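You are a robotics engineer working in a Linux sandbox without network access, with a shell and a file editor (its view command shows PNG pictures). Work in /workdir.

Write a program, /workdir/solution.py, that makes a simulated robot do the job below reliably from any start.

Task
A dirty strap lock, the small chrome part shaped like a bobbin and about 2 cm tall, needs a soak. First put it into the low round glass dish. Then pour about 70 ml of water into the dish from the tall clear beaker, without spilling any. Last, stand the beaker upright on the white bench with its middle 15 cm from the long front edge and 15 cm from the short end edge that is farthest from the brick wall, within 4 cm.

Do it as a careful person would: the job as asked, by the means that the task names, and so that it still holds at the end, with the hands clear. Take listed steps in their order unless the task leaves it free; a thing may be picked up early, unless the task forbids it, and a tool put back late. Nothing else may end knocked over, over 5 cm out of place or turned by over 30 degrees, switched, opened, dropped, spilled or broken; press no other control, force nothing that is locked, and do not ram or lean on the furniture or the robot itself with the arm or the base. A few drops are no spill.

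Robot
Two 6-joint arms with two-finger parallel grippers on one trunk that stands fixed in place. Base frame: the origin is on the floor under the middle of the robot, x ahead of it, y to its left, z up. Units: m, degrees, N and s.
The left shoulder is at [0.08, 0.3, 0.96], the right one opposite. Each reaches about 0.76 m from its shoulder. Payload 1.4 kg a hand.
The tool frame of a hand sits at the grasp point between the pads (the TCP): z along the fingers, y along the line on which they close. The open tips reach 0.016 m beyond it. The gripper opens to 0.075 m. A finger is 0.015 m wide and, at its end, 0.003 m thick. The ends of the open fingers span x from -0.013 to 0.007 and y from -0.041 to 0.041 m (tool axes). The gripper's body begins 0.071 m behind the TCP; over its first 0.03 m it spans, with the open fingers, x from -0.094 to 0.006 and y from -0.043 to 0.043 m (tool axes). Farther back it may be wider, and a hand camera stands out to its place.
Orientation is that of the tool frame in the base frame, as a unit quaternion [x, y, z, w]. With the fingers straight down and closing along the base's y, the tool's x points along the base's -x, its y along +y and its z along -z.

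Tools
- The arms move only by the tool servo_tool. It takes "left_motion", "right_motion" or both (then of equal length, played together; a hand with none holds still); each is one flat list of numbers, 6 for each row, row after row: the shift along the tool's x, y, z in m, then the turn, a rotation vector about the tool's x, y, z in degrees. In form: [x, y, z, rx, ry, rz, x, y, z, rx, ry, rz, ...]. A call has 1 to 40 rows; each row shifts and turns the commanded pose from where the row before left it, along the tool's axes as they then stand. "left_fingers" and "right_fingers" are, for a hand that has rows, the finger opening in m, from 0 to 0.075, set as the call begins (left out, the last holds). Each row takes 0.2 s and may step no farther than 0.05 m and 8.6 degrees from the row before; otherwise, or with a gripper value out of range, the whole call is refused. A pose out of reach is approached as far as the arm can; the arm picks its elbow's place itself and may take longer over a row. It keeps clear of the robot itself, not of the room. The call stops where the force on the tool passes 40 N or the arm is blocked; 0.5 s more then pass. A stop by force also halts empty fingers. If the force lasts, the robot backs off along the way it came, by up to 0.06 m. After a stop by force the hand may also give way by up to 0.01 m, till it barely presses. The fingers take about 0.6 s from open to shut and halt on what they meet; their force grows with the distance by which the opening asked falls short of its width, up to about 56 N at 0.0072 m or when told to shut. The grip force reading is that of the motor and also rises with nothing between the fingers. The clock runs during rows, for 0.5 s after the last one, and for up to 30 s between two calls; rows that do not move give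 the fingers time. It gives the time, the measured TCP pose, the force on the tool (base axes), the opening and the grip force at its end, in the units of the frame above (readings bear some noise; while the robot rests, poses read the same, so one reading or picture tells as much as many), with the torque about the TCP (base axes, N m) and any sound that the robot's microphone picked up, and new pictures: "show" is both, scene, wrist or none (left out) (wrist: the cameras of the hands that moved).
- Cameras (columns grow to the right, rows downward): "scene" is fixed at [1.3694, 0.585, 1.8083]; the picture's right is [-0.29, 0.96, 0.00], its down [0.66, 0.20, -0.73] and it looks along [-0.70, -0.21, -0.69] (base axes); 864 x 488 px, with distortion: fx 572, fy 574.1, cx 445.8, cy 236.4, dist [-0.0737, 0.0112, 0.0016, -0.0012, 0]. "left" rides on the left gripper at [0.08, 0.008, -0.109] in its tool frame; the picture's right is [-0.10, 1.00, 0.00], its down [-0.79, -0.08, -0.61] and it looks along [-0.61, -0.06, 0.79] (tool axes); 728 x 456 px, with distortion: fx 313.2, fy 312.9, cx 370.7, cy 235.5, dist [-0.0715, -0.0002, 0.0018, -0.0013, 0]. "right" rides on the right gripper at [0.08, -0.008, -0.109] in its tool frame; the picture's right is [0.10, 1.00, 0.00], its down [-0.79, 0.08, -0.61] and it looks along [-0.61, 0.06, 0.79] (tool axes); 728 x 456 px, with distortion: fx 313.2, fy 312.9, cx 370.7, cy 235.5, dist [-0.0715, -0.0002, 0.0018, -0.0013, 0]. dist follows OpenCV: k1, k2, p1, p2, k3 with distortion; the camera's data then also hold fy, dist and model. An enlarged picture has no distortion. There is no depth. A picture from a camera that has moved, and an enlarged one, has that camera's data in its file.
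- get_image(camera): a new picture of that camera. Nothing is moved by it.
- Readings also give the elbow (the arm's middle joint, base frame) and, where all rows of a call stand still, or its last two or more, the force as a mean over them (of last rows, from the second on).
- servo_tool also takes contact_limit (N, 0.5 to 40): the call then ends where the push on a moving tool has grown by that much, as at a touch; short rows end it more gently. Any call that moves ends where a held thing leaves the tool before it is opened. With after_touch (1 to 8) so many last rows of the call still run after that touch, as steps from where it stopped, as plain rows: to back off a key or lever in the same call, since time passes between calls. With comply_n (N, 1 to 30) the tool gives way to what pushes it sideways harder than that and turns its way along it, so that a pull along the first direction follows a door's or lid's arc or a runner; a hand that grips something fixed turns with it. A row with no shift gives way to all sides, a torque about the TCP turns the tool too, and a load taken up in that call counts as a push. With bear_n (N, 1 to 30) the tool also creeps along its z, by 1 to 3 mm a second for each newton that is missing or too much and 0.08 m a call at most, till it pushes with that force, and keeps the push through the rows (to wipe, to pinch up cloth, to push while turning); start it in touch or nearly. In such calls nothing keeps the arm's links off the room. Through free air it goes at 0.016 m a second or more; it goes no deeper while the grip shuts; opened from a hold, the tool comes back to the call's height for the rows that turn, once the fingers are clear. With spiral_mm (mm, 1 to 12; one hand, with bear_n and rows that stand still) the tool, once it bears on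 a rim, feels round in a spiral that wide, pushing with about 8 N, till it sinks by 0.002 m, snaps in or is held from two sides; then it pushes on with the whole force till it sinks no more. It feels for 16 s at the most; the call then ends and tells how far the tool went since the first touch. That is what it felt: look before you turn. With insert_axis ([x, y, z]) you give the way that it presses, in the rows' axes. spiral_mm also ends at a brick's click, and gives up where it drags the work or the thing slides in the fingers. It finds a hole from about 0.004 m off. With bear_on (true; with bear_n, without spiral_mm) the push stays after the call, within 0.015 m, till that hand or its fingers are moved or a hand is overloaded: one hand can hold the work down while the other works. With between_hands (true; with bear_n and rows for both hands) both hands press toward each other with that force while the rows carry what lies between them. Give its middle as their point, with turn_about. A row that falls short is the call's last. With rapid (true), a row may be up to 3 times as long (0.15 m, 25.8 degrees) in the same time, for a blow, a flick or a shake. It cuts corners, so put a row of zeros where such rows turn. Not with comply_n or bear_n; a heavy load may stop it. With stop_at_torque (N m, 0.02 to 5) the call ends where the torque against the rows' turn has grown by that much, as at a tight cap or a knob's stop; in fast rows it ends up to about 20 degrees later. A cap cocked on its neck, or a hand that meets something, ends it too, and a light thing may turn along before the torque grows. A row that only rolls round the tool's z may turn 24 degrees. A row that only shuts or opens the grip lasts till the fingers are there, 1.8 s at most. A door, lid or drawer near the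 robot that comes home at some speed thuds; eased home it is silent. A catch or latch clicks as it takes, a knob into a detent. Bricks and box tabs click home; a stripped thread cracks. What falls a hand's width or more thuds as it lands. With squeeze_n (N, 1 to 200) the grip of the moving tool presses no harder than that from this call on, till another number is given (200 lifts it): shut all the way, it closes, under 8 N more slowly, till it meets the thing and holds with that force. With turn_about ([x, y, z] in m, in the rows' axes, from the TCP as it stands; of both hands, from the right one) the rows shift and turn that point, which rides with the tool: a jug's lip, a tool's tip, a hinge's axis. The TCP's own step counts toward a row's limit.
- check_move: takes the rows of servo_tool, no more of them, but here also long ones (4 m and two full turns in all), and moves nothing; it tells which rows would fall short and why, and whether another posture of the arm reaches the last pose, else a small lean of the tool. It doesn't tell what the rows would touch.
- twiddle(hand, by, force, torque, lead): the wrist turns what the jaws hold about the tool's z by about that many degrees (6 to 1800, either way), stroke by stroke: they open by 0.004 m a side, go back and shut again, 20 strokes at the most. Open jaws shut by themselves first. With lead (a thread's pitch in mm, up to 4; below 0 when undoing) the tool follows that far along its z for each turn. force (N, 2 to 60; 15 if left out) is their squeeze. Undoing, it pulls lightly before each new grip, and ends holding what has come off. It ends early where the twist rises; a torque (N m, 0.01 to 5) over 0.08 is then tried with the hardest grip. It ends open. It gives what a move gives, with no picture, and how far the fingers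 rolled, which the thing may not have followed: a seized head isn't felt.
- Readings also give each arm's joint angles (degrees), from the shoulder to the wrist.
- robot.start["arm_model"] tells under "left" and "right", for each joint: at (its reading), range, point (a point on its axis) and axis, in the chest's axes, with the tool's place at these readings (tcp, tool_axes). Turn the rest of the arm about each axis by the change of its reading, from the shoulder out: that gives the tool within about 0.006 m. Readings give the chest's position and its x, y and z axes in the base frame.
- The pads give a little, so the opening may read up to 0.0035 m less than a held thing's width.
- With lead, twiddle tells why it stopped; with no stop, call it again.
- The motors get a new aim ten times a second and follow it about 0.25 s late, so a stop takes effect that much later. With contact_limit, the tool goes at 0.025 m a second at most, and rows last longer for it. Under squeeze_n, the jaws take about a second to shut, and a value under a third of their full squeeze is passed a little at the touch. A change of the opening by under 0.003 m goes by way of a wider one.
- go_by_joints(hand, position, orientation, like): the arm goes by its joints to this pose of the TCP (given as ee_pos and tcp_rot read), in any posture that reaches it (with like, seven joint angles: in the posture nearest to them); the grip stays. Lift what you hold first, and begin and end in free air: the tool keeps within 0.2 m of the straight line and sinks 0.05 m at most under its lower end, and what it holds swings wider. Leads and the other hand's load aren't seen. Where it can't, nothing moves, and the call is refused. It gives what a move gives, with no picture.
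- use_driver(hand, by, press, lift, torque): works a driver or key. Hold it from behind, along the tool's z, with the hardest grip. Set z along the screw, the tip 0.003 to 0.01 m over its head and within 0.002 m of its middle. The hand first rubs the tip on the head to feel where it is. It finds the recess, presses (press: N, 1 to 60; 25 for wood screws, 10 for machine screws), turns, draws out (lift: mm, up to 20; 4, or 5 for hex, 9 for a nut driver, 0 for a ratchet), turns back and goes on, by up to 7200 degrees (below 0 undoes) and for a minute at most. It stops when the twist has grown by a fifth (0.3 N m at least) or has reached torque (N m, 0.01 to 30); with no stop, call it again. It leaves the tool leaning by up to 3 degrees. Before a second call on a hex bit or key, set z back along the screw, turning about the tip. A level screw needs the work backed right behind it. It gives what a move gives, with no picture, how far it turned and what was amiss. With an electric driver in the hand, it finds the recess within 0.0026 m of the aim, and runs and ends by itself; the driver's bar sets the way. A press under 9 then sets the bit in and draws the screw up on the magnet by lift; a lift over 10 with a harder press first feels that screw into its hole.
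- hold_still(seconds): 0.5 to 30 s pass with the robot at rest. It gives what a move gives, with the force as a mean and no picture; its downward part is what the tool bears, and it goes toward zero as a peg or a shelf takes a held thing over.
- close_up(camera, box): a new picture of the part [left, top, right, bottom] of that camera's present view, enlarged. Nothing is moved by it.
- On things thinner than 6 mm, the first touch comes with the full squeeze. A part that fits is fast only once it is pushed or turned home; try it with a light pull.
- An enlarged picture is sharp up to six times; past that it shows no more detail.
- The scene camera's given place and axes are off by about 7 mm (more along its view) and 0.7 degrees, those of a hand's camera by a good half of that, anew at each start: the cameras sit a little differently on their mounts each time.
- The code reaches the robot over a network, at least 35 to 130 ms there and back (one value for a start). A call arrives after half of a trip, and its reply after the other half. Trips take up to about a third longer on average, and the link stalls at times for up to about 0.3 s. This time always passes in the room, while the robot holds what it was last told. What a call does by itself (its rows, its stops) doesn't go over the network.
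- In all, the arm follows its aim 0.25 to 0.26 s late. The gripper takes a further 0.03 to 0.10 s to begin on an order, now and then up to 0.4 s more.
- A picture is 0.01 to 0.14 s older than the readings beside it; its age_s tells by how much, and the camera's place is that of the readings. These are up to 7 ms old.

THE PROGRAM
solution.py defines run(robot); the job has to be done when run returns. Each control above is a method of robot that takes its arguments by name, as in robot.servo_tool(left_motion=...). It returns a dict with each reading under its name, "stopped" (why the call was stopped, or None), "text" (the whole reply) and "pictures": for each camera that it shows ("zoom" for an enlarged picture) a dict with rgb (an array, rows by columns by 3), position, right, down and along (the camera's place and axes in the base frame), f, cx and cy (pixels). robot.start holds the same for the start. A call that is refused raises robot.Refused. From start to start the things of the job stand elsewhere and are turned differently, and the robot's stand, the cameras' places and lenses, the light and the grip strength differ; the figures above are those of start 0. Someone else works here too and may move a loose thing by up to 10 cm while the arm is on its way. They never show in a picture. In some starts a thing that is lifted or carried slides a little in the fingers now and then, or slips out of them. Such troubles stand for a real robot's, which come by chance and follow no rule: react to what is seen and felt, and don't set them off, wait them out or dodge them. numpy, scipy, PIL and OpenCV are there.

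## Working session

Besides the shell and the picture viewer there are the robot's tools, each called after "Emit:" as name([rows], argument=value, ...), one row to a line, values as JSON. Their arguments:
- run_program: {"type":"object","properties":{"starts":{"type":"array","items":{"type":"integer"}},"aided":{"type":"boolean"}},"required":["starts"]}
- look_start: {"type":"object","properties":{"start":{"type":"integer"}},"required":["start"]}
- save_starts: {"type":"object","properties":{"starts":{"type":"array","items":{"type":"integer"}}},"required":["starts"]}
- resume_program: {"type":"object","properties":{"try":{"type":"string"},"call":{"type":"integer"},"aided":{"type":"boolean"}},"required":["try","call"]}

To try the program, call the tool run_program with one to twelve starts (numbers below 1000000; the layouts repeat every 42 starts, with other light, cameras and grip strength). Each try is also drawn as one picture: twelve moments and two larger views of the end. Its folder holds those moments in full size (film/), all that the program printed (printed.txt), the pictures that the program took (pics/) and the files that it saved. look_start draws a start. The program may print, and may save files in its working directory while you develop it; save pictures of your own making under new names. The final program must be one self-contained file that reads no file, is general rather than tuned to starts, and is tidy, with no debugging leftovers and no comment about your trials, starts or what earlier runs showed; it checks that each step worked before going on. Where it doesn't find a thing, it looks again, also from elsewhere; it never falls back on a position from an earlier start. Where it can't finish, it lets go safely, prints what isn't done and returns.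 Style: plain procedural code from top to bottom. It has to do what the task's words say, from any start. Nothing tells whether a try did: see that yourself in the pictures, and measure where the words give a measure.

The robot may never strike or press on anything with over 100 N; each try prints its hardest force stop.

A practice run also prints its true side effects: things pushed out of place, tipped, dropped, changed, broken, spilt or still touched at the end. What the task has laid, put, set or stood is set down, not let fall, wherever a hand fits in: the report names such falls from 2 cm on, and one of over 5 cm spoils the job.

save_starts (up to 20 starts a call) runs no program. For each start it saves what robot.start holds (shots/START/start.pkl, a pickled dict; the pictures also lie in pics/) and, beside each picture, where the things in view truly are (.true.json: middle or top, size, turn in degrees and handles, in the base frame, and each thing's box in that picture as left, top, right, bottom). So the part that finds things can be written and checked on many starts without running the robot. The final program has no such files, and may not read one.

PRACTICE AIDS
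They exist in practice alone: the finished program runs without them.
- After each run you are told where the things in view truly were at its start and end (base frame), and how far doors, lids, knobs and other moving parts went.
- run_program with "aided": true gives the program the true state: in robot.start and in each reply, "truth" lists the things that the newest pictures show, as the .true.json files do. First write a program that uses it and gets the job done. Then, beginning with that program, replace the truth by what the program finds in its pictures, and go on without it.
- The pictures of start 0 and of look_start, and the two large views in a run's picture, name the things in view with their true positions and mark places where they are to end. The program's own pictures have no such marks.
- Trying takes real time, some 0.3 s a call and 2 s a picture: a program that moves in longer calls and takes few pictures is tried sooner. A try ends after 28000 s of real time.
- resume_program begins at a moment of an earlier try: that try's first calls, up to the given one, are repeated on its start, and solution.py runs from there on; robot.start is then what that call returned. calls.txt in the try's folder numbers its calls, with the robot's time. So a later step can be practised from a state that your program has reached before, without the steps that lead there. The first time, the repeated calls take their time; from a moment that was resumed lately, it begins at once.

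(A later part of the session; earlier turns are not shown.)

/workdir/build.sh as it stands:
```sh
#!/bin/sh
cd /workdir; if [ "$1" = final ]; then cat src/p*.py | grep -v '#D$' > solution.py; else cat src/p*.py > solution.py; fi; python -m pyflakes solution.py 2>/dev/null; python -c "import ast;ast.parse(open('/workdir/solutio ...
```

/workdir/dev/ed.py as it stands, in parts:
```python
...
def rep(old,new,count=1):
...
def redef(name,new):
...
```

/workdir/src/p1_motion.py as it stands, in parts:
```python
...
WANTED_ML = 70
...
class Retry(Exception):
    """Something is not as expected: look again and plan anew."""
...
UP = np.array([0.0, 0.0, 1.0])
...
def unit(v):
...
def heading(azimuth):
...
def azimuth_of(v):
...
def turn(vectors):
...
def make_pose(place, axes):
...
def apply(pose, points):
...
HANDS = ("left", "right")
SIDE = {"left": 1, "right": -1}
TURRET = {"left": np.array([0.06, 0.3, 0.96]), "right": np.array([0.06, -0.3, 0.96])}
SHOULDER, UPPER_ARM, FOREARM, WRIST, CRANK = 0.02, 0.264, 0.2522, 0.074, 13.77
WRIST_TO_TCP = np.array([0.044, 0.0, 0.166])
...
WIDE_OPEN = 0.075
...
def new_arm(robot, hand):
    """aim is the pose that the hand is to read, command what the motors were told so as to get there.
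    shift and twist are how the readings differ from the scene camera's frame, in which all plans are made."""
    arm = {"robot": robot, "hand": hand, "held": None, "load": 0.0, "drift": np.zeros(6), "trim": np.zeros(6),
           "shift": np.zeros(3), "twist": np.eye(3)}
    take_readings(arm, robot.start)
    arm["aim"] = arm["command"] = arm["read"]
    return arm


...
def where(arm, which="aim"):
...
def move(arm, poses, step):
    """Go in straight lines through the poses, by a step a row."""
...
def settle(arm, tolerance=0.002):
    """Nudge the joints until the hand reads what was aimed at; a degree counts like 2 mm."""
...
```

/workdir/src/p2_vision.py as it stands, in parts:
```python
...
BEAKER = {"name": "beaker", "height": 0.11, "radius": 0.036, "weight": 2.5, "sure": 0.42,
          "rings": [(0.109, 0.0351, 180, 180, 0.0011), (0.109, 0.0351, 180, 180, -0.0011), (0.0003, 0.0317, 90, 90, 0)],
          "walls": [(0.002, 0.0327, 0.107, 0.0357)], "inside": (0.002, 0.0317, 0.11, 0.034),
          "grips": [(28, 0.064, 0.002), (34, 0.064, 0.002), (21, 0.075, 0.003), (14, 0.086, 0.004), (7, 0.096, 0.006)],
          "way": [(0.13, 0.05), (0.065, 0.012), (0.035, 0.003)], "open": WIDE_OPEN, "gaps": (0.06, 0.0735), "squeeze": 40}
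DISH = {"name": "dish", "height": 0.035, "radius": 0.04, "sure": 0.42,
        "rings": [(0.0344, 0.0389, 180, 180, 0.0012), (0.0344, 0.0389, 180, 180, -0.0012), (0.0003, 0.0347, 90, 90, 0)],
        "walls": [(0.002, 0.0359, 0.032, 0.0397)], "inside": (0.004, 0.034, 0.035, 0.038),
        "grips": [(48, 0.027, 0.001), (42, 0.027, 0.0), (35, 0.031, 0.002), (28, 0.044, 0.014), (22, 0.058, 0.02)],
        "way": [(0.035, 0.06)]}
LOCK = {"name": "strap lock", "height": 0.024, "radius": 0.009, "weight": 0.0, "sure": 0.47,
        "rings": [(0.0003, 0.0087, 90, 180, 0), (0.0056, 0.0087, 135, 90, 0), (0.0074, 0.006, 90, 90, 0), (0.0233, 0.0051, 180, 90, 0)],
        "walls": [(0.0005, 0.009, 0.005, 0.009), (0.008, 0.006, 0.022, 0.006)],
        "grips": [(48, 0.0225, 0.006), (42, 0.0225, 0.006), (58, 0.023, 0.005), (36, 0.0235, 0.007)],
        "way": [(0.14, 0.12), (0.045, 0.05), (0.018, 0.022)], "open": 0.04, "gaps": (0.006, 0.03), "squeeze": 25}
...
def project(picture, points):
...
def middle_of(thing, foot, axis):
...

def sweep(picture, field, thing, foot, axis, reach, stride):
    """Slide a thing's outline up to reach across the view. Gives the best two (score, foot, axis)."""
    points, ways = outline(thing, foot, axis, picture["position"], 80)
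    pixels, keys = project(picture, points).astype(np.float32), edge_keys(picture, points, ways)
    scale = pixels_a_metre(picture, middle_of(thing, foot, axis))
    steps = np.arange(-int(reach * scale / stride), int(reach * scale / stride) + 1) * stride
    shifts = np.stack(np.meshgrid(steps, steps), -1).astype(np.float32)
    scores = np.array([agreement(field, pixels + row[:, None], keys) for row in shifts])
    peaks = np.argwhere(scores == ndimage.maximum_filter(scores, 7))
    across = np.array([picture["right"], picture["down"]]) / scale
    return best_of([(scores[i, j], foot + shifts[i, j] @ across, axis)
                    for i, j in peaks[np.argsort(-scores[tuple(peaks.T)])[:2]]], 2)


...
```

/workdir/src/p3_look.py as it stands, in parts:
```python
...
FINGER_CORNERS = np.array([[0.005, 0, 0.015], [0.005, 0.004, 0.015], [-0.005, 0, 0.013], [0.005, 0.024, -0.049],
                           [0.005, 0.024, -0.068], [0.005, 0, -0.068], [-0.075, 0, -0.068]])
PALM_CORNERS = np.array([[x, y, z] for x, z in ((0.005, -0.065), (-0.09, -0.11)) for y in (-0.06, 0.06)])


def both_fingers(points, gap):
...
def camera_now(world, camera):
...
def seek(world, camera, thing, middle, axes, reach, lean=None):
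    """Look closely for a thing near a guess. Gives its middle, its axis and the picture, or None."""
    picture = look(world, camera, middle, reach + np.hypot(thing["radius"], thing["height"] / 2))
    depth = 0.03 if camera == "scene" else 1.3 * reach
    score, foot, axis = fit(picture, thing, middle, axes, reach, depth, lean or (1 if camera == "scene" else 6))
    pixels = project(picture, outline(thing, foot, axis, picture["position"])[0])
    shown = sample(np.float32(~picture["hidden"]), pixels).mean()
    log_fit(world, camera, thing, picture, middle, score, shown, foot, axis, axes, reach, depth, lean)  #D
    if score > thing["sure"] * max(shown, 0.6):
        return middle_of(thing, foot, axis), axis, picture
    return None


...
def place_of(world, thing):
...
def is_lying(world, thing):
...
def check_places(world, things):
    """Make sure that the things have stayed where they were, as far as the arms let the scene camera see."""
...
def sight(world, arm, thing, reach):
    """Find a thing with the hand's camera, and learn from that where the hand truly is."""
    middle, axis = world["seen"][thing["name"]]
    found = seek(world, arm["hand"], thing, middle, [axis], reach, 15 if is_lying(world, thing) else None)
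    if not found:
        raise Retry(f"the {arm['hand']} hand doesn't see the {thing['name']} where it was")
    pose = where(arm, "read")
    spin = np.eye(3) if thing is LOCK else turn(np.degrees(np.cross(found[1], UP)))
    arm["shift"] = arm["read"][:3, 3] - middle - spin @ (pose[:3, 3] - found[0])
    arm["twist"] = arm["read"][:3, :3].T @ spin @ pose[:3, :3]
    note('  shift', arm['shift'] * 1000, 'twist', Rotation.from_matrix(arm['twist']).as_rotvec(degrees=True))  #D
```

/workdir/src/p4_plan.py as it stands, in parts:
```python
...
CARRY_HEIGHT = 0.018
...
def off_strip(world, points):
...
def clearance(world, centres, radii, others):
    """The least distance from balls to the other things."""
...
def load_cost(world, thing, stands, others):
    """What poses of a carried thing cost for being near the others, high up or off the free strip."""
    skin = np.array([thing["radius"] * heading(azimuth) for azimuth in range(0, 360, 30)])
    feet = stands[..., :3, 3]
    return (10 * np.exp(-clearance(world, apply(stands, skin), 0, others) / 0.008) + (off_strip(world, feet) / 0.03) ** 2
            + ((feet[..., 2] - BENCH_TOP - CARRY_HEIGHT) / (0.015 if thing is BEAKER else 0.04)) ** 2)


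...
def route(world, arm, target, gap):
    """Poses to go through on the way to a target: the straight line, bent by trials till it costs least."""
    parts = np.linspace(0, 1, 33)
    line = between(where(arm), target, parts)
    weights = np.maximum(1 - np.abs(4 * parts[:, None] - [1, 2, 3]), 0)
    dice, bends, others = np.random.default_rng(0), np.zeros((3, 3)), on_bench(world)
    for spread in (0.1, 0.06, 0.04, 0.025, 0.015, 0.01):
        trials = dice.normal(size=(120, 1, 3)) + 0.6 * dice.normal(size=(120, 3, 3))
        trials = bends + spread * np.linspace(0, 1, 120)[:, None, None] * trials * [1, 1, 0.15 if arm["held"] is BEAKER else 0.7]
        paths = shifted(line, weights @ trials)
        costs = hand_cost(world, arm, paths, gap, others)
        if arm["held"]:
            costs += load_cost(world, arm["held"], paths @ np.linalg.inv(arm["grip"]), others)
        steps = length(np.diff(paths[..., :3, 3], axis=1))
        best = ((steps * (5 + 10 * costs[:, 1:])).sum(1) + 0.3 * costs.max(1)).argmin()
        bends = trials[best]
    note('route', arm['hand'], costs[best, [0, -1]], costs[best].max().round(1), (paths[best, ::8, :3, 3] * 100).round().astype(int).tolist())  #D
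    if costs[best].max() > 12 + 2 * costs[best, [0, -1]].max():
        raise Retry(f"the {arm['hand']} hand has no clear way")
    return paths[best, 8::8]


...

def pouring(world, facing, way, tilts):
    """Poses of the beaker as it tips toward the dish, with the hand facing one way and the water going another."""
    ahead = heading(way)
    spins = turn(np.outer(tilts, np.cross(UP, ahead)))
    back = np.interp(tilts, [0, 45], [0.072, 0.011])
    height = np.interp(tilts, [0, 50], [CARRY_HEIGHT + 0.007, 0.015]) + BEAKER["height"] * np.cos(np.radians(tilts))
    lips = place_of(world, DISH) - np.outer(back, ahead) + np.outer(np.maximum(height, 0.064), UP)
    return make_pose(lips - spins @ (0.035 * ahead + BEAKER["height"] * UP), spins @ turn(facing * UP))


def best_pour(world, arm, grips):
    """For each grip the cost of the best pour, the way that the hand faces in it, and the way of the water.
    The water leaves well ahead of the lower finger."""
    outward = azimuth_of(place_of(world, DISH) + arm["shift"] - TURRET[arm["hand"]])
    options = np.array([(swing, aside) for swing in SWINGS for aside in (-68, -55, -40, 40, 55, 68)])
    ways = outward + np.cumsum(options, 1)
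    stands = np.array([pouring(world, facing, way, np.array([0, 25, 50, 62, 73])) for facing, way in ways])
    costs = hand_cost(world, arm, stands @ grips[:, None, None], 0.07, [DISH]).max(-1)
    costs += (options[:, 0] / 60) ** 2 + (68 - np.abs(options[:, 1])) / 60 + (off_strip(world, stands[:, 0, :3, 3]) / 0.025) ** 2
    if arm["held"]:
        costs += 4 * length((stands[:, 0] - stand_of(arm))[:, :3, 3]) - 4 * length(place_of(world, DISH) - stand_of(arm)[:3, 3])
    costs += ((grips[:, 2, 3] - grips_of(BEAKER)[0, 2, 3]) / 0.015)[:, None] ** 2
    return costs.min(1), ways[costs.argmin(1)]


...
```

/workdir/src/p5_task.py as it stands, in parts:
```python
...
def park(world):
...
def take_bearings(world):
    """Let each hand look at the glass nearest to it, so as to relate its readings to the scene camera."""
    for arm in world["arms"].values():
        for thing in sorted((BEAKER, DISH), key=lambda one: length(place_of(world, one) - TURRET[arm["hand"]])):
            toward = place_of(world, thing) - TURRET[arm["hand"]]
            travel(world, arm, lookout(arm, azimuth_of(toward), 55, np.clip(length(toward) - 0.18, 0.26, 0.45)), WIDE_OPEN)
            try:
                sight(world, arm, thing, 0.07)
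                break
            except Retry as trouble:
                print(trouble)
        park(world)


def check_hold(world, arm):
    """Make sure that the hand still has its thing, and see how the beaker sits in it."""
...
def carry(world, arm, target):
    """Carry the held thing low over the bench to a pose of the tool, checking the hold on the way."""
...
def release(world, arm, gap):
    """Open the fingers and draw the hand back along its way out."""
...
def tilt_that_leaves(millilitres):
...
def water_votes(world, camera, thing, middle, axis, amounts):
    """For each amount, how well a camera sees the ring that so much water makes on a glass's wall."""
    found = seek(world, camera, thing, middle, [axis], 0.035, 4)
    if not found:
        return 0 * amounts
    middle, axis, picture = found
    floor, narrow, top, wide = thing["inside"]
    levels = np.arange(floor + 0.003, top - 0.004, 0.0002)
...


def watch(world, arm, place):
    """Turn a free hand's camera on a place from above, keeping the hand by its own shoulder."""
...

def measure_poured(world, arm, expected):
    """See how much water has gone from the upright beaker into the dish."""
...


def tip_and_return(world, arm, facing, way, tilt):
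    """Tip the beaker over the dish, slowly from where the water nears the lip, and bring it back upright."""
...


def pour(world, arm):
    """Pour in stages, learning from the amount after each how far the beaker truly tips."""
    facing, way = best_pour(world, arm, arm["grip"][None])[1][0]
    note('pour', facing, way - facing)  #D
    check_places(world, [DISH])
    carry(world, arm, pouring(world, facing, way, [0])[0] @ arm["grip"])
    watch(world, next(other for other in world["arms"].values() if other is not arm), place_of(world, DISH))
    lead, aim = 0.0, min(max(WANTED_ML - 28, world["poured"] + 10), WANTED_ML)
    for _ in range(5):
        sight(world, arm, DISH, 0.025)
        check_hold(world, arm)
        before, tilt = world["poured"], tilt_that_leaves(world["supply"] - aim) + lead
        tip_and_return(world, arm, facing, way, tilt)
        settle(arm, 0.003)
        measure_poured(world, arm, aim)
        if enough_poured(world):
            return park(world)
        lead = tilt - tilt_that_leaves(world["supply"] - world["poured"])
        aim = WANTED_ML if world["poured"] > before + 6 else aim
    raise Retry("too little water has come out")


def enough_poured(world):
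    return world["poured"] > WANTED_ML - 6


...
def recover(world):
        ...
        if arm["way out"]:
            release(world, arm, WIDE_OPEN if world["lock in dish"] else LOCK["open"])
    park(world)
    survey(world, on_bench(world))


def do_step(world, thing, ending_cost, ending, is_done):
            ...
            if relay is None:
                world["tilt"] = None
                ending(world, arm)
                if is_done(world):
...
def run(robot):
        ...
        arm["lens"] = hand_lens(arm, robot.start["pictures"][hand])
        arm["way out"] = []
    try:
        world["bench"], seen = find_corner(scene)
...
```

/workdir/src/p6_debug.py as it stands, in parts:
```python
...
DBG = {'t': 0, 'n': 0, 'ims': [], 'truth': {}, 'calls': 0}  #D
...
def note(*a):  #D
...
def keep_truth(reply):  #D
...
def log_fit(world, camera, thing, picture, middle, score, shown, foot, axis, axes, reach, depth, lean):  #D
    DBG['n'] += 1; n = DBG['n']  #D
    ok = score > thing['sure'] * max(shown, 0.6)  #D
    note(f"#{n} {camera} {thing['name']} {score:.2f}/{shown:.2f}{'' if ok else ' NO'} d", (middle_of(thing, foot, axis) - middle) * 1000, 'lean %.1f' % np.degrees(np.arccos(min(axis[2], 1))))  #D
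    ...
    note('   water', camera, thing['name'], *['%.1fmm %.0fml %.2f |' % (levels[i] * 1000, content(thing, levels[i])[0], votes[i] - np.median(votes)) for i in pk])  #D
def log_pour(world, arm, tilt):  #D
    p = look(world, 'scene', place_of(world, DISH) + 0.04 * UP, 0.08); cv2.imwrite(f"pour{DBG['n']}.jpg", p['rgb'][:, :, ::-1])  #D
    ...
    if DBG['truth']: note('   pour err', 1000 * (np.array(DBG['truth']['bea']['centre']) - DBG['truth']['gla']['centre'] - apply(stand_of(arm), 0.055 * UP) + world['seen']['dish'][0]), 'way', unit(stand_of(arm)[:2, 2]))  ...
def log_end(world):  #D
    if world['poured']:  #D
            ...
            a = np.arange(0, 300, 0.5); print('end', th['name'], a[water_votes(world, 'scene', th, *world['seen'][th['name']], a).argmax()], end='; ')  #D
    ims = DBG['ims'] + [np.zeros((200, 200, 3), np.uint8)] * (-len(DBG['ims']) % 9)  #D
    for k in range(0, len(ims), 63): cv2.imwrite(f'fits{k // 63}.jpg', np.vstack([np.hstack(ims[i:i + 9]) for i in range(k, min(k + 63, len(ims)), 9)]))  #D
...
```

```bash
cd /workdir/dev && sed -i '2d' t10.py && python t10.py 2>&1 | tail -55
```

```text
start1/fits/007 s beak 0.76 all  -3.1(0.70)  23.3(0.31) | far  -4.1(0.74) 126.6(0.45) | near  -0.4(0.71) -169.7(0.51)
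start1/fits/008 l beak 0.70 all  -0.4(0.79) 104.7(0.34) | far  -0.4(0.77) -133.8(0.31) | near  -0.4(0.78) 106.4(0.48)
start1/fits/009 r beak 0.75 all  -0.4(0.60) -72.9(0.21) | far  -3.1(0.60) -70.0(0.30) | near  -0.4(0.65) 117.8(0.26)
start1/fits/037 s dish 0.77 all  30.8(0.32)  11.0(0.28) | far  30.2(0.68)   8.1(0.58) | near 100.2(0.11)  17.1(0.10)
start1/fits/038 s beak 0.50 all  17.9(0.37) -170.6(0.17) | far  17.9(0.51) -170.6(0.16) | near   3.3(0.28) -163.8(0.26)
start1/fits/039 l dish 0.70 all  26.3(0.53)  45.1(0.06) | far  26.3(0.58)   8.1(0.31) | near  26.9(0.46) 105.3(0.08)
start1/fits/040 l beak 0.50 all  20.6(0.65)  99.4(0.17) | far  19.7(0.62)  99.4(0.24) | near  21.5(0.70) 123.1(0.26)
start1/fits/045 s dish 0.76 all  70.1(0.23)  49.8(0.06) | far  70.1(0.28)  12.7(0.20) | near  98.2(0.12)  81.2(0.10)
start1/fits/046 s beak 0.48 all  57.6(0.28) -170.6(0.25) | far  59.4(0.38)  71.9(0.32) | near -164.8(0.29)  56.7(0.21)
start1/fits/047 l dish 0.71 all  66.2(0.46) 105.3(0.06) | far  66.2(0.51)  19.5(0.03) | near  66.2(0.39) 105.3(0.16)
start1/fits/048 l beak 0.51 all  60.3(0.75) 109.1(0.16) | far  59.4(0.81) 109.1(0.20) | near  61.2(0.69) 122.2(0.22)
start1/fits/053 s dish 0.77 all  84.5(0.24)  63.6(0.08) | far  84.5(0.33)  14.8(0.19) | near  96.5(0.22)  66.8(0.11)
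start1/fits/054 s beak 0.49 all  71.0(0.34) -170.6(0.24) | far  71.0(0.42) -170.6(0.17) | near -170.6(0.31)  71.0(0.26)
start1/fits/055 l dish 0.70 all  79.5(0.45)  30.2(0.07) | far  79.5(0.62)  30.8(0.19) | near  73.6(0.32) 105.3(0.19)
start1/fits/056 l beak 0.51 all  71.0(0.78) 118.7(0.20) | far  71.0(0.85) 115.2(0.19) | near  71.0(0.72) 119.6(0.27)
start1/fits/063 s beak 0.73 all  71.0(0.57) -170.6(0.27) | far  73.7(0.81) 156.9(0.60) | near  68.4(0.52) -163.8(0.35)
start1/fits/064 s dish 0.80 all  84.5(0.24)  62.7(0.07) | far  83.8(0.32)  14.8(0.18) | near  97.5(0.21)  66.8(0.10)
start10/fits/006 s beak 0.81 all  -1.3(0.75) -170.6(0.27) | far  -2.2(0.79) 109.1(0.43) | near  -0.4(0.75) -170.6(0.45)
start10/fits/007 l beak 0.54 all   4.2(0.49) 104.7(0.27) | far  -3.1(0.67) -114.6(0.50) | near   4.2(0.62)  16.1(0.49)
start10/fits/008 r beak 0.38 all  -0.4(0.43) 133.5(0.18) | far  -1.3(0.43)  87.0(0.30) | near   0.5(0.45) 133.5(0.39)
start10/fits/036 s dish 0.74 all  41.7(0.32)   8.1(0.17) | far  41.7(0.65)   8.1(0.48) | near 105.3(0.24)  31.7(0.21)
start10/fits/037 s beak 0.76 all  37.8(0.61) -170.6(0.28) | far  36.0(0.64)  47.7(0.51) | near  37.8(0.62) -169.7(0.53)
start10/fits/040 r dish 0.66 all  41.7(0.44)  15.6(0.07) | far  42.6(0.60)  10.4(0.08) | near  35.6(0.38)  15.6(0.10)
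start10/fits/041 r beak 0.43 all  36.9(0.41) 125.7(0.25) | far 138.7(0.33) 118.7(0.30) | near  37.8(0.54) 127.4(0.26)
start10/fits/045 s dish 0.73 all  68.5(0.29)  15.6(0.07) | far  68.5(0.40)  15.6(0.17) | near  57.9(0.19) 105.3(0.17)
start10/fits/046 s beak 0.76 all  63.0(0.60) -170.6(0.29) | far  63.0(0.70)  73.7(0.50) | near -170.6(0.55)  63.9(0.54)
start10/fits/049 r dish 0.69 all  67.8(0.47)  32.3(0.03) | far  68.5(0.65)  27.8(0.03) | near  61.1(0.33) 105.3(0.04)
start10/fits/050 r beak 0.44 all  63.0(0.50) 130.9(0.26) | far  62.1(0.42) 134.4(0.35) | near  63.9(0.60) 127.4(0.28)
start10/fits/054 s dish 0.74 all  84.5(0.26)  20.0(-0.01) | far  84.5(0.39)  20.0(0.12) | near 105.3(0.20)  73.6(0.17)
start10/fits/055 s beak 0.76 all  76.4(0.58) -170.6(0.30) | far  76.4(0.66)  88.8(0.52) | near -170.6(0.56)  75.5(0.54)
start10/fits/058 r dish 0.68 all  82.8(0.47)  33.2(0.09) | far  84.5(0.72)  34.1(0.10) | near  75.3(0.34) 105.3(0.16)
start10/fits/059 r beak 0.44 all  76.4(0.51) 118.7(0.19) | far  76.4(0.47) 155.2(0.33) | near  77.3(0.58) 128.3(0.29)
start10/fits/073 s beak 0.76 all  73.7(0.62) -170.6(0.30) | far  73.7(0.77) 150.8(0.60) | near  72.8(0.54) -168.7(0.43)
start10/fits/074 s dish 0.75 all  83.8(0.25)  58.6(0.07) | far  83.8(0.34)  18.6(0.14) | near 105.3(0.21)  93.1(0.19)
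start16/fits/006 s beak 0.67 all  -0.4(0.65) -170.6(0.34) | far  -3.1(0.58) -158.0(0.31) | near  -0.4(0.81) -170.6(0.47)
start16/fits/007 l beak 0.66 all  -3.1(0.54)   6.9(0.46) | far  -0.4(0.59) -106.0(0.40) | near   7.9(0.59)  -4.1(0.56)
start16/fits/008 r beak 0.41 all  -0.4(0.42) 138.7(0.17) | far  -0.4(0.41) 106.4(0.25) | near   0.5(0.48) 137.9(0.39)
start21/fits/007 s beak 0.78 all  -2.2(0.73) -170.6(0.27) | far  -3.1(0.74) 117.8(0.47) | near  -0.4(0.73) -170.6(0.44)
start21/fits/008 l beak 0.65 all  -0.4(0.50) -136.7(0.34) | far   2.4(0.62) -150.2(0.46) | near  -4.1(0.65)  95.9(0.37)
start21/fits/009 r beak 0.72 all  -1.3(0.60) -129.0(0.16) | far  -3.1(0.68)   5.1(0.49) | near  -0.4(0.63) 130.9(0.27)
start21/fits/037 s dish 0.72 all  28.7(0.38)  13.3(0.28) | far  28.7(0.73)   8.1(0.55) | near  17.1(0.20) 105.3(0.16)
start21/fits/038 s beak 0.73 all  24.2(0.61) -170.6(0.34) | far  22.4(0.58) 129.2(0.41) | near  25.2(0.67) -170.6(0.57)
start21/fits/041 r dish 0.71 all  26.9(0.42)  62.7(0.02) | far  26.9(0.54)  57.9(0.01) | near  19.5(0.38) 105.3(0.08)
start21/fits/042 r beak 0.47 all  23.3(0.53) 135.3(0.31) | far  21.5(0.46)  86.1(0.34) | near  24.2(0.63) 135.3(0.28)
start21/fits/046 s dish 0.74 all  59.5(0.27)  13.3(0.02) | far  59.5(0.38)  13.3(0.20) | near 105.3(0.15)  47.3(0.14)
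start21/fits/047 s beak 0.71 all  54.9(0.55) -170.6(0.47) | far  53.1(0.62) -170.6(0.43) | near -170.6(0.50)  55.8(0.48)
start21/fits/050 r dish 0.70 all  58.6(0.44)  23.9(0.05) | far  59.5(0.59)  23.9(0.09) | near  52.9(0.42)   9.5(0.04)
start21/fits/051 r beak 0.45 all  53.1(0.55) 132.7(0.29) | far  51.3(0.48)  96.7(0.28) | near  53.1(0.62) 132.7(0.33)
start21/fits/062 s dish 0.74 all  74.3(0.23)  57.0(0.13) | far  74.3(0.32)  16.2(0.16) | near 105.3(0.19)  62.7(0.18)
start21/fits/063 s beak 0.63 all  67.5(0.48) -170.6(0.25) | far  68.4(0.49)  81.7(0.31) | near  66.6(0.49) -169.7(0.41)
start21/fits/066 r dish 0.70 all  72.7(0.48)  27.8(0.05) | far  73.6(0.59)  29.3(0.06) | near  70.1(0.37)  54.8(0.25)
start21/fits/080 s beak 0.73 all  63.9(0.56) -170.6(0.22) | far  65.7(0.78) 151.7(0.61) | near  61.2(0.57)  41.4(0.43)
start21/fits/081 s dish 0.77 all  75.3(0.21)  57.0(0.10) | far  75.3(0.27)  16.2(0.17) | near 105.3(0.17)  86.1(0.14)
```

```bash
cd /workdir/dev && python - <<'E'
from ed import *
rep('"inside": (0.004, 0.034, 0.035, 0.038)','"inside": (0.006, 0.035, 0.035, 0.039)')
rep('''PALM_CORNERS = np.array([[x, y, z] for x, z in ((0.005, -0.065), (-0.09, -0.11)) for y in (-0.06, 0.06)])
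''','''PALM_CORNERS = np.array([[x, y, z] for x in (0.005, -0.09) for y in (-0.06, 0.06) for z in (-0.065, -0.105)])
WRIST_CORNERS = np.array([[x, y, z] for x in (-0.008, -0.08) for y in (-0.036, 0.036) for z in (-0.1, -0.26)])
''')
redef('look','''
def hidden_parts(world, camera, picture, middle):
    """The pixels in which the camera's own hand shows, or a hand or its load stands before a point."""
    hidden = np.zeros(picture["rgb"].shape[:2], np.uint8)
    for hand, arm in world["arms"].items():
        parts = [*np.split(both_fingers(FINGER_CORNERS, arm["gap"]), 2), PALM_CORNERS, WRIST_CORNERS]
        if arm["held"] is BEAKER and camera != hand:
            parts.append(apply(np.linalg.inv(arm["grip"]), skin_of(BEAKER)))
        for part in parts:
            corners = apply(where(arm, "read"), part)
            ahead = ((corners - picture["position"]) @ picture["along"]).min() > 0.01
            if ahead and (camera == hand or (middle - corners.mean(0)) @ picture["along"] > 0.012):
                hull = cv2.convexHull(project(picture, corners).astype(np.int32))
                cv2.fillConvexPoly(hidden, hull, 1)
                cv2.polylines(hidden, [hull], True, 1, 5)
    return hidden > 0


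def look(world, camera, middle, radius):
    """A new picture of a ball-shaped region, as much enlarged as it allows."""
    lens = camera_now(world, camera)
    size = np.array(lens["rgb"].shape[1::-1])
    pixels = project(lens, middle + radius * np.array([lens["right"], lens["down"], -lens["right"], -lens["down"]]))
    half = size / 2 * np.clip((np.ptp(pixels, axis=0) / size).max(), 1 / 6, 1)
    centre = np.clip((pixels.min(0) + pixels.max(0)) / 2, half, size - half)
    box = [int(round(v)) for v in (*(centre - half), *(centre + half))]
    reply = world["robot"].close_up(camera=camera, box=box)
    keep_truth(reply)  #D
    picture = {**reply["pictures"]["zoom"], **{key: lens[key] for key in ("position", "right", "down", "along")}}
    return {**picture, "hidden": hidden_parts(world, camera, picture, middle)}
''')
rep('''def sweep(picture,''','''def skin_of(thing):
    return np.array([thing["radius"] * heading(azimuth) + height * UP
                     for azimuth in range(0, 360, 30) for height in (0, thing["height"])])


def sweep(picture,''')
rep('''    skin = np.array([thing["radius"] * heading(azimuth) for azimuth in range(0, 360, 30)])
    feet = stands[..., :3, 3]
    return (10 * np.exp(-clearance(world, apply(stands, skin), 0, others) / 0.008) + (off_strip(world, feet) / 0.03) ** 2
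''','''    feet, room = stands[..., :3, 3], clearance(world, apply(stands, skin_of(thing)), 0, others)
    return (10 * np.exp(-room / 0.008) + (off_strip(world, feet) / 0.03) ** 2
''')
rep('if score > thing["sure"] * max(shown, 0.6):','if score > thing["sure"] * max(shown, 0.5):')
rep("ok = score > thing['sure'] * max(shown, 0.6)","ok = score > thing['sure'] * max(shown, 0.5)")
redef('sight','''
def correct(arm, supposed, true, spin):
    """Revise where a hand is taken to be, given where a point that rides with it truly is, and a turn about that."""
    pose = where(arm, "read")
    arm["shift"] = arm["read"][:3, 3] - true - spin @ (pose[:3, 3] - supposed)
    arm["twist"] = arm["read"][:3, :3].T @ spin @ pose[:3, :3]
    note('  shift', arm['hand'], arm['shift'] * 1000, 'twist', Rotation.from_matrix(arm['twist']).as_rotvec(degrees=True))  #D


def sighted(world, arm, thing, reach):
    """Look for a thing with the hand's camera, and learn from that where the hand truly is."""
    middle, axis = world["seen"][thing["name"]]
    found = seek(world, arm["hand"], thing, middle, [axis], reach, 15 if is_lying(world, thing) else None)
    if found:
        correct(arm, found[0], middle, np.eye(3) if thing is LOCK else turn(np.degrees(np.cross(found[1], UP))))
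    return bool(found)


def sight(world, arm, thing, reach):
    if not sighted(world, arm, thing, reach):
        raise Retry(f"the {arm['hand']} hand doesn't see the {thing['name']} where it was")


def held_beaker(arm):
    """The middle and the axis of the beaker in a hand."""
    stand = where(arm, "read") @ np.linalg.inv(arm["grip"])
    return middle_of(BEAKER, stand[:3, 3], stand[:3, 2]), stand[:3, 2]


def watch_beaker(world, arm, cameras):
    """Learn where a hand truly is from where other cameras see its beaker; each tells most across its view."""
    middle, axis = held_beaker(arm)
    weights, pull, axes = np.diag(1 / np.array([0.008, 0.008, 0.005]) ** 2), np.zeros(3), axis
    for camera in cameras:
        found = seek(world, camera, BEAKER, middle, [axis], 0.022, 3)
        if found:
            view = unit(middle - found[2]["position"])
            weight = np.linalg.inv(0.002 ** 2 * np.eye(3) + (0.02 if camera == "scene" else 0.008) ** 2 * np.outer(view, view))
            weights, pull, axes = weights + weight, pull + weight @ (found[0] - middle), axes + found[1]
    correct(arm, middle, middle + np.linalg.solve(weights, pull), turn(np.degrees(np.cross(axis, unit(axes)))))
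    log_pour(world, arm)  #D
''')
redef('pouring','''
def pouring(world, facing, way, tilts):
    """Poses of the beaker as it tips toward the dish, with the hand facing one way and the water going another.
    Its lip comes to just past the dish's middle, as low as the bench and the dish's rim allow."""
    ahead, angles = heading(way), np.radians(tilts)
    spins = turn(np.outer(tilts, np.cross(UP, ahead)))
    past = np.interp(tilts, [0, 30, 55], [-0.072, -0.035, 0.004])
    over_bench = np.interp(tilts, [0, 50], [CARRY_HEIGHT + 0.007, 0.016]) + BEAKER["height"] * np.cos(angles)
    over_rim = DISH["height"] + 0.011 + (DISH["radius"] + past) / np.tan(angles + 1e-6)
    lips = place_of(world, DISH) + np.outer(past, ahead) + np.outer(np.maximum(over_bench, over_rim), UP)
    return make_pose(lips - spins @ (0.035 * ahead + BEAKER["height"] * UP), spins @ turn(facing * UP))
''')
rep('''    The water leaves well ahead of the lower finger."""''','''    The water leaves well ahead of the lower finger, and rather toward the other hand, which watches."""''')
rep('''    if arm["held"]:
        costs += 4 *''','''    costs += 1 - np.cos(np.radians(ways[:, 1] - azimuth_of(TURRET[OTHER[arm["hand"]]] - place_of(world, DISH))))
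    if arm["held"]:
        costs += 4 *''')
rep('''SIDE = {"left": 1, "right": -1}
''','''SIDE = {"left": 1, "right": -1}
OTHER = {"left": "right", "right": "left"}
''')
rep('''        pose = where(arm, "read")
        stand = pose @ np.linalg.inv(arm["grip"])
        middle = middle_of(BEAKER, stand[:3, 3], stand[:3, 2])
        found = (seek(world, arm["hand"], BEAKER, middle, [stand[:3, 2]], 0.012)
                 or seek(world, arm["hand"], BEAKER, middle, [stand[:3, 2]], 0.04, 15))
''','''        pose, (middle, axis) = where(arm, "read"), held_beaker(arm)
        found = (seek(world, arm["hand"], BEAKER, middle, [axis], 0.012)
                 or seek(world, arm["hand"], BEAKER, middle, [axis], 0.04, 15))
''')
rep('''    found = seek(world, camera, thing, middle, [axis], 0.035, 4)
    if not found:
        return 0 * amounts
''','''    found = seek(world, camera, thing, middle, [axis], 0.035 if thing is BEAKER else 0.01, 3 if thing is BEAKER else 1)
    if not found:
        return 0 * amounts
''')
redef('measure_poured','''
def most_likely(world, amounts, votes):
    return amounts[(votes - 0.1 * ((amounts - world["poured"]) / 15) ** 2).argmax()]


def measure_poured(world, arm, cameras):
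    """See how much water has left the upright beaker."""
    world["robot"].hold_still(seconds=3)
    amounts = np.arange(0, 120, 0.5)
    votes = [water_votes(world, camera, BEAKER, *held_beaker(arm), world["supply"] - amounts)
             for camera in (arm["hand"], *cameras)]
    world["poured"] = most_likely(world, amounts, 0.3 * votes[0] + sum(votes[1:]))
    print(f"{world['poured']:.0f} ml have been poured")


def gauge_dish(world, cameras):
    """See how much water stands in the dish once it has come to rest."""
    amounts = np.arange(0, 120, 0.5)
    for _ in range(2):
        world["robot"].hold_still(seconds=5)
        votes = sum(water_votes(world, camera, DISH, *world["seen"]["dish"], amounts) for camera in cameras)
        if votes.max() > 0.17:
            world["poured"] = most_likely(world, amounts, votes)
            note('DISH', world['poured'], votes.max().round(2))  #D
            return
''')
redef('tip_and_return','''
def tip(world, arm, ways, tilt, step):
    """Tip the beaker on, or back, to a tilt, by a step a row."""
    tilts = np.linspace(arm["tilt"], tilt, int(abs(tilt - arm["tilt"]) / step) + 2)
    arm["tilt"] = tilt
    move(arm, pouring(world, *ways, tilts) @ arm["grip"], 0.008)


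def pour_once(world, arm, ways, cameras):
    """Tip the beaker over the dish, by ever less as the dish fills, and bring it back upright."""
    dry = min(tilt_that_leaves(world["supply"] - world["poured"]) - 5, 58)
    try:
        for tilt in (0.7 * dry, dry):
            tip(world, arm, ways, tilt, 2)
            settle(arm)
            check_hold(world, arm)
            watch_beaker(world, arm, cameras)
        if not any(seek(world, camera, DISH, world["seen"]["dish"][0], [UP], 0.006, 1) for camera in cameras):
            raise Retry("the dish is not seen under the beaker")
        tip(world, arm, ways, dry, 2)
        settle(arm)
        aim = max(WANTED_ML - 15, world["poured"])
        tilt = tilt_that_leaves(world["supply"] - aim)
        while tilt < tilt_that_leaves(world["supply"] - WANTED_ML) + world["leeway"]:
            world["poured"] = aim
            tip(world, arm, ways, tilt, 0.35)
            gauge_dish(world, cameras)
            log_pour(world, arm, True)  #D
            if world["poured"] > WANTED_ML - 2:
                break
            check_hold(world, arm)
            aim = world["poured"] + np.clip(0.8 * (WANTED_ML - world["poured"]), 4, 12)
            tilt += tilt_that_leaves(world["supply"] - aim) - tilt_that_leaves(world["supply"] - world["poured"])
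    finally:
        tip(world, arm, ways, min(arm["tilt"], dry + 4), 0.75)
        world["robot"].hold_still(seconds=3)
        tip(world, arm, ways, 0, 2)
''')
redef('pour','''
def pour(world, arm):
    """Pour while the scene camera and the other hand watch; then check by the beaker's level, and top up if need be."""
    ways = best_pour(world, arm, arm["grip"][None])[1][0]
    note('pour', ways[0], ways[1] - ways[0])  #D
    check_places(world, [DISH])
    carry(world, arm, pouring(world, *ways, [0])[0] @ arm["grip"])
    check_places(world, [DISH])
    watcher = world["arms"][OTHER[arm["hand"]]]
    watch(world, watcher, place_of(world, DISH))
    cameras = ["scene", watcher["hand"]] if sighted(world, watcher, DISH, 0.035) else ["scene"]
    arm["tilt"] = 0.0
    watch_beaker(world, arm, cameras)
    for world["leeway"] in (4, 6, 8):
        pour_once(world, arm, ways, cameras)
        settle(arm, 0.003)
        measure_poured(world, arm, cameras)
        if enough_poured(world):
            return park(world)
    raise Retry("too little water has come out")
''')
rep('return world["poured"] > WANTED_ML - 6','return world["poured"] > WANTED_ML - 8')
rep('''                world["tilt"] = None
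''','')
rep('''            try:
                sight(world, arm, thing, 0.07)
                break
            except Retry as trouble:
                print(trouble)
''','''            if sighted(world, arm, thing, 0.07):
                arm["bearings"] = {"shift": arm["shift"], "twist": arm["twist"]}
                break
''')
rep('''            release(world, arm, WIDE_OPEN if world["lock in dish"] else LOCK["open"])
''','''            release(world, arm, WIDE_OPEN if world["lock in dish"] else LOCK["open"])
        arm.update(arm["bearings"])
''')
rep('''"shift": np.zeros(3), "twist": np.eye(3)}''','''"shift": np.zeros(3), "twist": np.eye(3), "bearings": {}, "way out": []}''')
rep('''        arm["way out"] = []
    try:''','''    try:''')
rep('"way": [(0.13, 0.05), (0.065, 0.012), (0.035, 0.003)]','"way": [(0.14, 0.09), (0.07, 0.012), (0.035, 0.003)]')
s=open('/workdir/src/p6_debug.py').read()
a=s.index('def log_pour'); b=s.index('def log_end')
s=s[:a]+'''def log_pour(world, arm, snap=False):  #D
    m, ax = held_beaker(arm); T = DBG['truth']  #D
    if snap and not DBG.get('snapped'): DBG['snapped'] = 1; p = look(world, 'scene', place_of(world, DISH) + 0.04 * UP, 0.08); cv2.imwrite(f"pour.jpg", p['rgb'][:, :, ::-1])  #D
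    note('TILT cmd %.1f est %.1f' % (arm['tilt'], np.degrees(np.arccos(ax[2]))), *(['true', T['bea'].get('tilt'), 'err', 1000 * (np.array(T['bea']['centre']) - T['gla']['centre'] - m + world['seen']['dish'][0])] if T else []), 'lag', 1000 * (arm['read'] - arm['aim'])[:3, 3])  #D
'''+s[b:]
s=s.replace("""    ims = DBG['ims'] +""","""        cv2.imwrite('end.jpg', look(world, 'scene', place_of(world, DISH), 0.11)['rgb'][:, :, ::-1])  #D
    ims = DBG['ims'] +""")
open('/workdir/src/p6_debug.py','w').write(s)
E
cd .. && ./build.sh && cat dev/t8.py | head -40
```

```text
1277 solution.py
# offline planning test with true places
import lib
from lay import *
import time
from multiprocessing import Pool
def one(s):
    d,C,B,D,L,T=layout(s); out=[str(s)]; t=time.time()
    def note(*a):
        if a[0]=='choose': out.append(f"{a[1][:1]}:{a[3][0]}{a[5]}({a[2]})"+('' if a[6] is None else '>%d,%d'%tuple(a[6][:2])))
        if a[0]=='route' and a[3]>max(2.5,1.2*a[2].max()): out.append(f'R{a[3]}')
    lib.note=note
    class R: start=d
    w={'scene':carried(d['pictures']['scene'],np.eye(4)),'arms':{h:new_arm(R,h) for h in HANDS},'bench':C,'goal':apply(C,BEAKER_PLACE),'lock in dish':False,'seen':{th['name']:(middle_of(th,p,UP),UP) for th,p in zip(THINGS,(B,D,L))}}
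    def go(a,p,gap=0.075): route(w,a,p,gap); a['aim']=a['read']=p
    for a in w['arms'].values(): a['aim']=a['read']=parking(w,a)
    try:
      for th,ec in ((LOCK,dish_cost),(BEAKER,pour_cost),(BEAKER,place_cost)):
        for _ in range(4):
            if holder_of(w) is None:
                a,g,_=choose(w,th,ec); tg=reaching(w,a,th,g[None],place_of(w,th)[None])[1][0,0]
                go(a,backed(tg,*th['way'][0])); a.update(held=th,grip=g,aim=backed(tg,.007,CARRY_HEIGHT))
                n=len(out); a,_,relay=choose(w,th,ec,a); del out[n:]
            else: a,_,relay=choose(w,th,ec,holder_of(w))
            if relay is None and ec is dish_cost:
                c,p=reaching(w,a,DISH,grips_of(DISH),D[None]); out.append('d%d'%DISH['grips'][c.argmin()][0]); go(a,backed(p[c.argmin(),0],*DISH['way'][0]),0.012); a['held']=None; w['lock in dish']=True; go(a,parking(w,a),0.03); break
            if relay is None and ec is pour_cost:
                c,ways=best_pour(w,a,a['grip'][None]); f,wy=ways[0]; out.append('P%.0f,%.0f(%.1f)'%(f-azimuth_of(D-TURRET[a['hand']]),wy-f,c[0])); go(a,pouring(w,f,wy,[0])[0]@a['grip']); break
            sp=w['goal'] if relay is None else relay
            tg=reaching(w,a,th,a['grip'][None],sp[None])[1][0,0]; go(a,backed(tg,.004,CARRY_HEIGHT),th['open']); a['held']=None; w['seen'][th['name']]=(middle_of(th,sp,UP),UP)
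            a['aim']=backed(tg,*th['way'][0]); go(a,parking(w,a))
            if relay is None: break
        out.append('|')
    except (GiveUp,Retry) as e: out.append(str(e))
    return ' '.join(out)+' %.0fs'%(time.time()-t)
with Pool(2) as pool: print('\n'.join(pool.map(one,eval(sys.argv[1]),1)))
```

```bash
cd /workdir/dev && python - <<'E'
from ed import *
rep('for world["leeway"] in (4, 6, 8):\n        pour_once(world, arm, ways, cameras)','for leeway in (4, 6, 8):\n        pour_once(world, arm, ways, cameras, leeway)')
rep('def pour_once(world, arm, ways, cameras):','def pour_once(world, arm, ways, cameras, leeway):')
rep('+ world["leeway"]:','+ leeway:')
E
cd .. && ./build.sh
```

```text
1277 solution.py
```

Emit:
run_program(starts=[16,2,7,30], aided=true)

```text
start 16: the program ran to its end; ended at 229 s after 134 calls; force stops 0; side effects: none; picture: runs/019_start16/film.png
truly, at the start (base frame, m): chrome strap lock middle [0.552, 0.116, 0.952], turned -22.0 degrees; glass cleaning dish middle [0.581, 0.024, 0.958], turned -35.0 degrees; beaker of water middle [0.622, 0.34, 0.995], turned 71.0 degrees; bench front strip top [0.565, 0.33, 0.94], turned 0.0 degrees
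truly, at the end (base frame, m): chrome strap lock middle [0.581, 0.022, 0.956], turned -17.0 degrees; glass cleaning dish middle [0.581, 0.024, 0.958], turned -35.0 degrees; beaker of water middle [0.586, -0.12, 0.995], turned 29.0 degrees; bench front strip top [0.565, 0.33, 0.94], turned 0.0 degrees
truly, parts that move: amplifier power key slides from 0 (shut) to 2 (open) mm: -0 at the start, -0 to -0 on the way, -0 at the end; amplifier volume knob turns from 0 (shut) to 300 (open) degrees: 0 at the start, 0 to 0 on the way, 0 at the end
The beaker holds 181 ml
72 ml have been poured
Done
end beaker 111.0; end dish 73.0; t 227.7 cpu 43

start 2: the program ran to its end; ended at 303 s after 128 calls; force stops 0; side effects: none; picture: runs/019_start2/film.png
truly, at the start (base frame, m): chrome strap lock middle [0.555, -0.029, 0.952], turned 138.0 degrees; glass cleaning dish middle [0.692, 0.029, 0.958], turned 42.0 degrees; beaker of water middle [0.59, 0.197, 0.995], turned 6.0 degrees; bench front strip top [0.615, 0.18, 0.94], turned 0.0 degrees
truly, at the end (base frame, m): chrome strap lock middle [0.711, 0.023, 0.952], turned -11.0 degrees; glass cleaning dish middle [0.692, 0.029, 0.958], turned 42.0 degrees; beaker of water middle [0.59, 0.197, 0.995], turned 6.0 degrees; bench front strip top [0.615, 0.18, 0.94], turned 0.0 degrees
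The beaker holds 182 ml
Not done: no way was found to move the strap lock within the arms' reach
t 303.1 cpu 215

start 7: the program ran to its end; ended at 207 s after 134 calls; force stops 0; side effects: none; picture: runs/019_start7/film.png
truly, at the start (base frame, m): chrome strap lock middle [0.655, 0.128, 0.952], turned 154.0 degrees; glass cleaning dish middle [0.598, 0.03, 0.958], turned -26.0 degrees; beaker of water middle [0.519, 0.169, 0.995], turned -130.0 degrees; bench front strip top [0.565, 0.28, 0.94], turned 0.0 degrees
truly, at the end (base frame, m): chrome strap lock middle [0.604, 0.025, 0.956], turned 121.0 degrees; glass cleaning dish middle [0.598, 0.03, 0.958], turned -26.0 degrees; beaker of water middle [0.58, -0.169, 0.995], turned -163.0 degrees; bench front strip top [0.565, 0.28, 0.94], turned 0.0 degrees
The beaker holds 182 ml
70 ml have been poured
Done
end beaker 117.0; end dish 72.5; t 206.2 cpu 25

start 30: the program ran to its end; ended at 199 s after 130 calls; force stops 0; side effects: none; picture: runs/019_start30/film.png
truly, at the start (base frame, m): chrome strap lock middle [0.607, 0.147, 0.952], turned -50.0 degrees; glass cleaning dish middle [0.479, 0.03, 0.958], turned 166.0 degrees; beaker of water middle [0.433, 0.211, 0.995], turned -131.0 degrees; bench front strip top [0.515, 0.28, 0.94], turned 0.0 degrees; open-ended spanner middle [0.715, -0.279, 0.941], turned 5.0 degrees; dusting brush middle [0.67, -0.13, 0.948], turned 90.0 degrees
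truly, at the end (base frame, m): chrome strap lock middle [0.478, 0.031, 0.956], turned -81.0 degrees; glass cleaning dish middle [0.479, 0.03, 0.958], turned 166.0 degrees; beaker of water middle [0.54, -0.176, 0.995], turned -163.0 degrees; bench front strip top [0.515, 0.28, 0.94], turned 0.0 degrees
truly, parts that move: amplifier power key slides from 0 (shut) to 2 (open) mm: -0 at the start, -0 to -0 on the way, -0 at the end
The beaker holds 181 ml
67 ml have been poured
Done
end beaker 118.0; end dish 70.5; t 197.7 cpu 25
```

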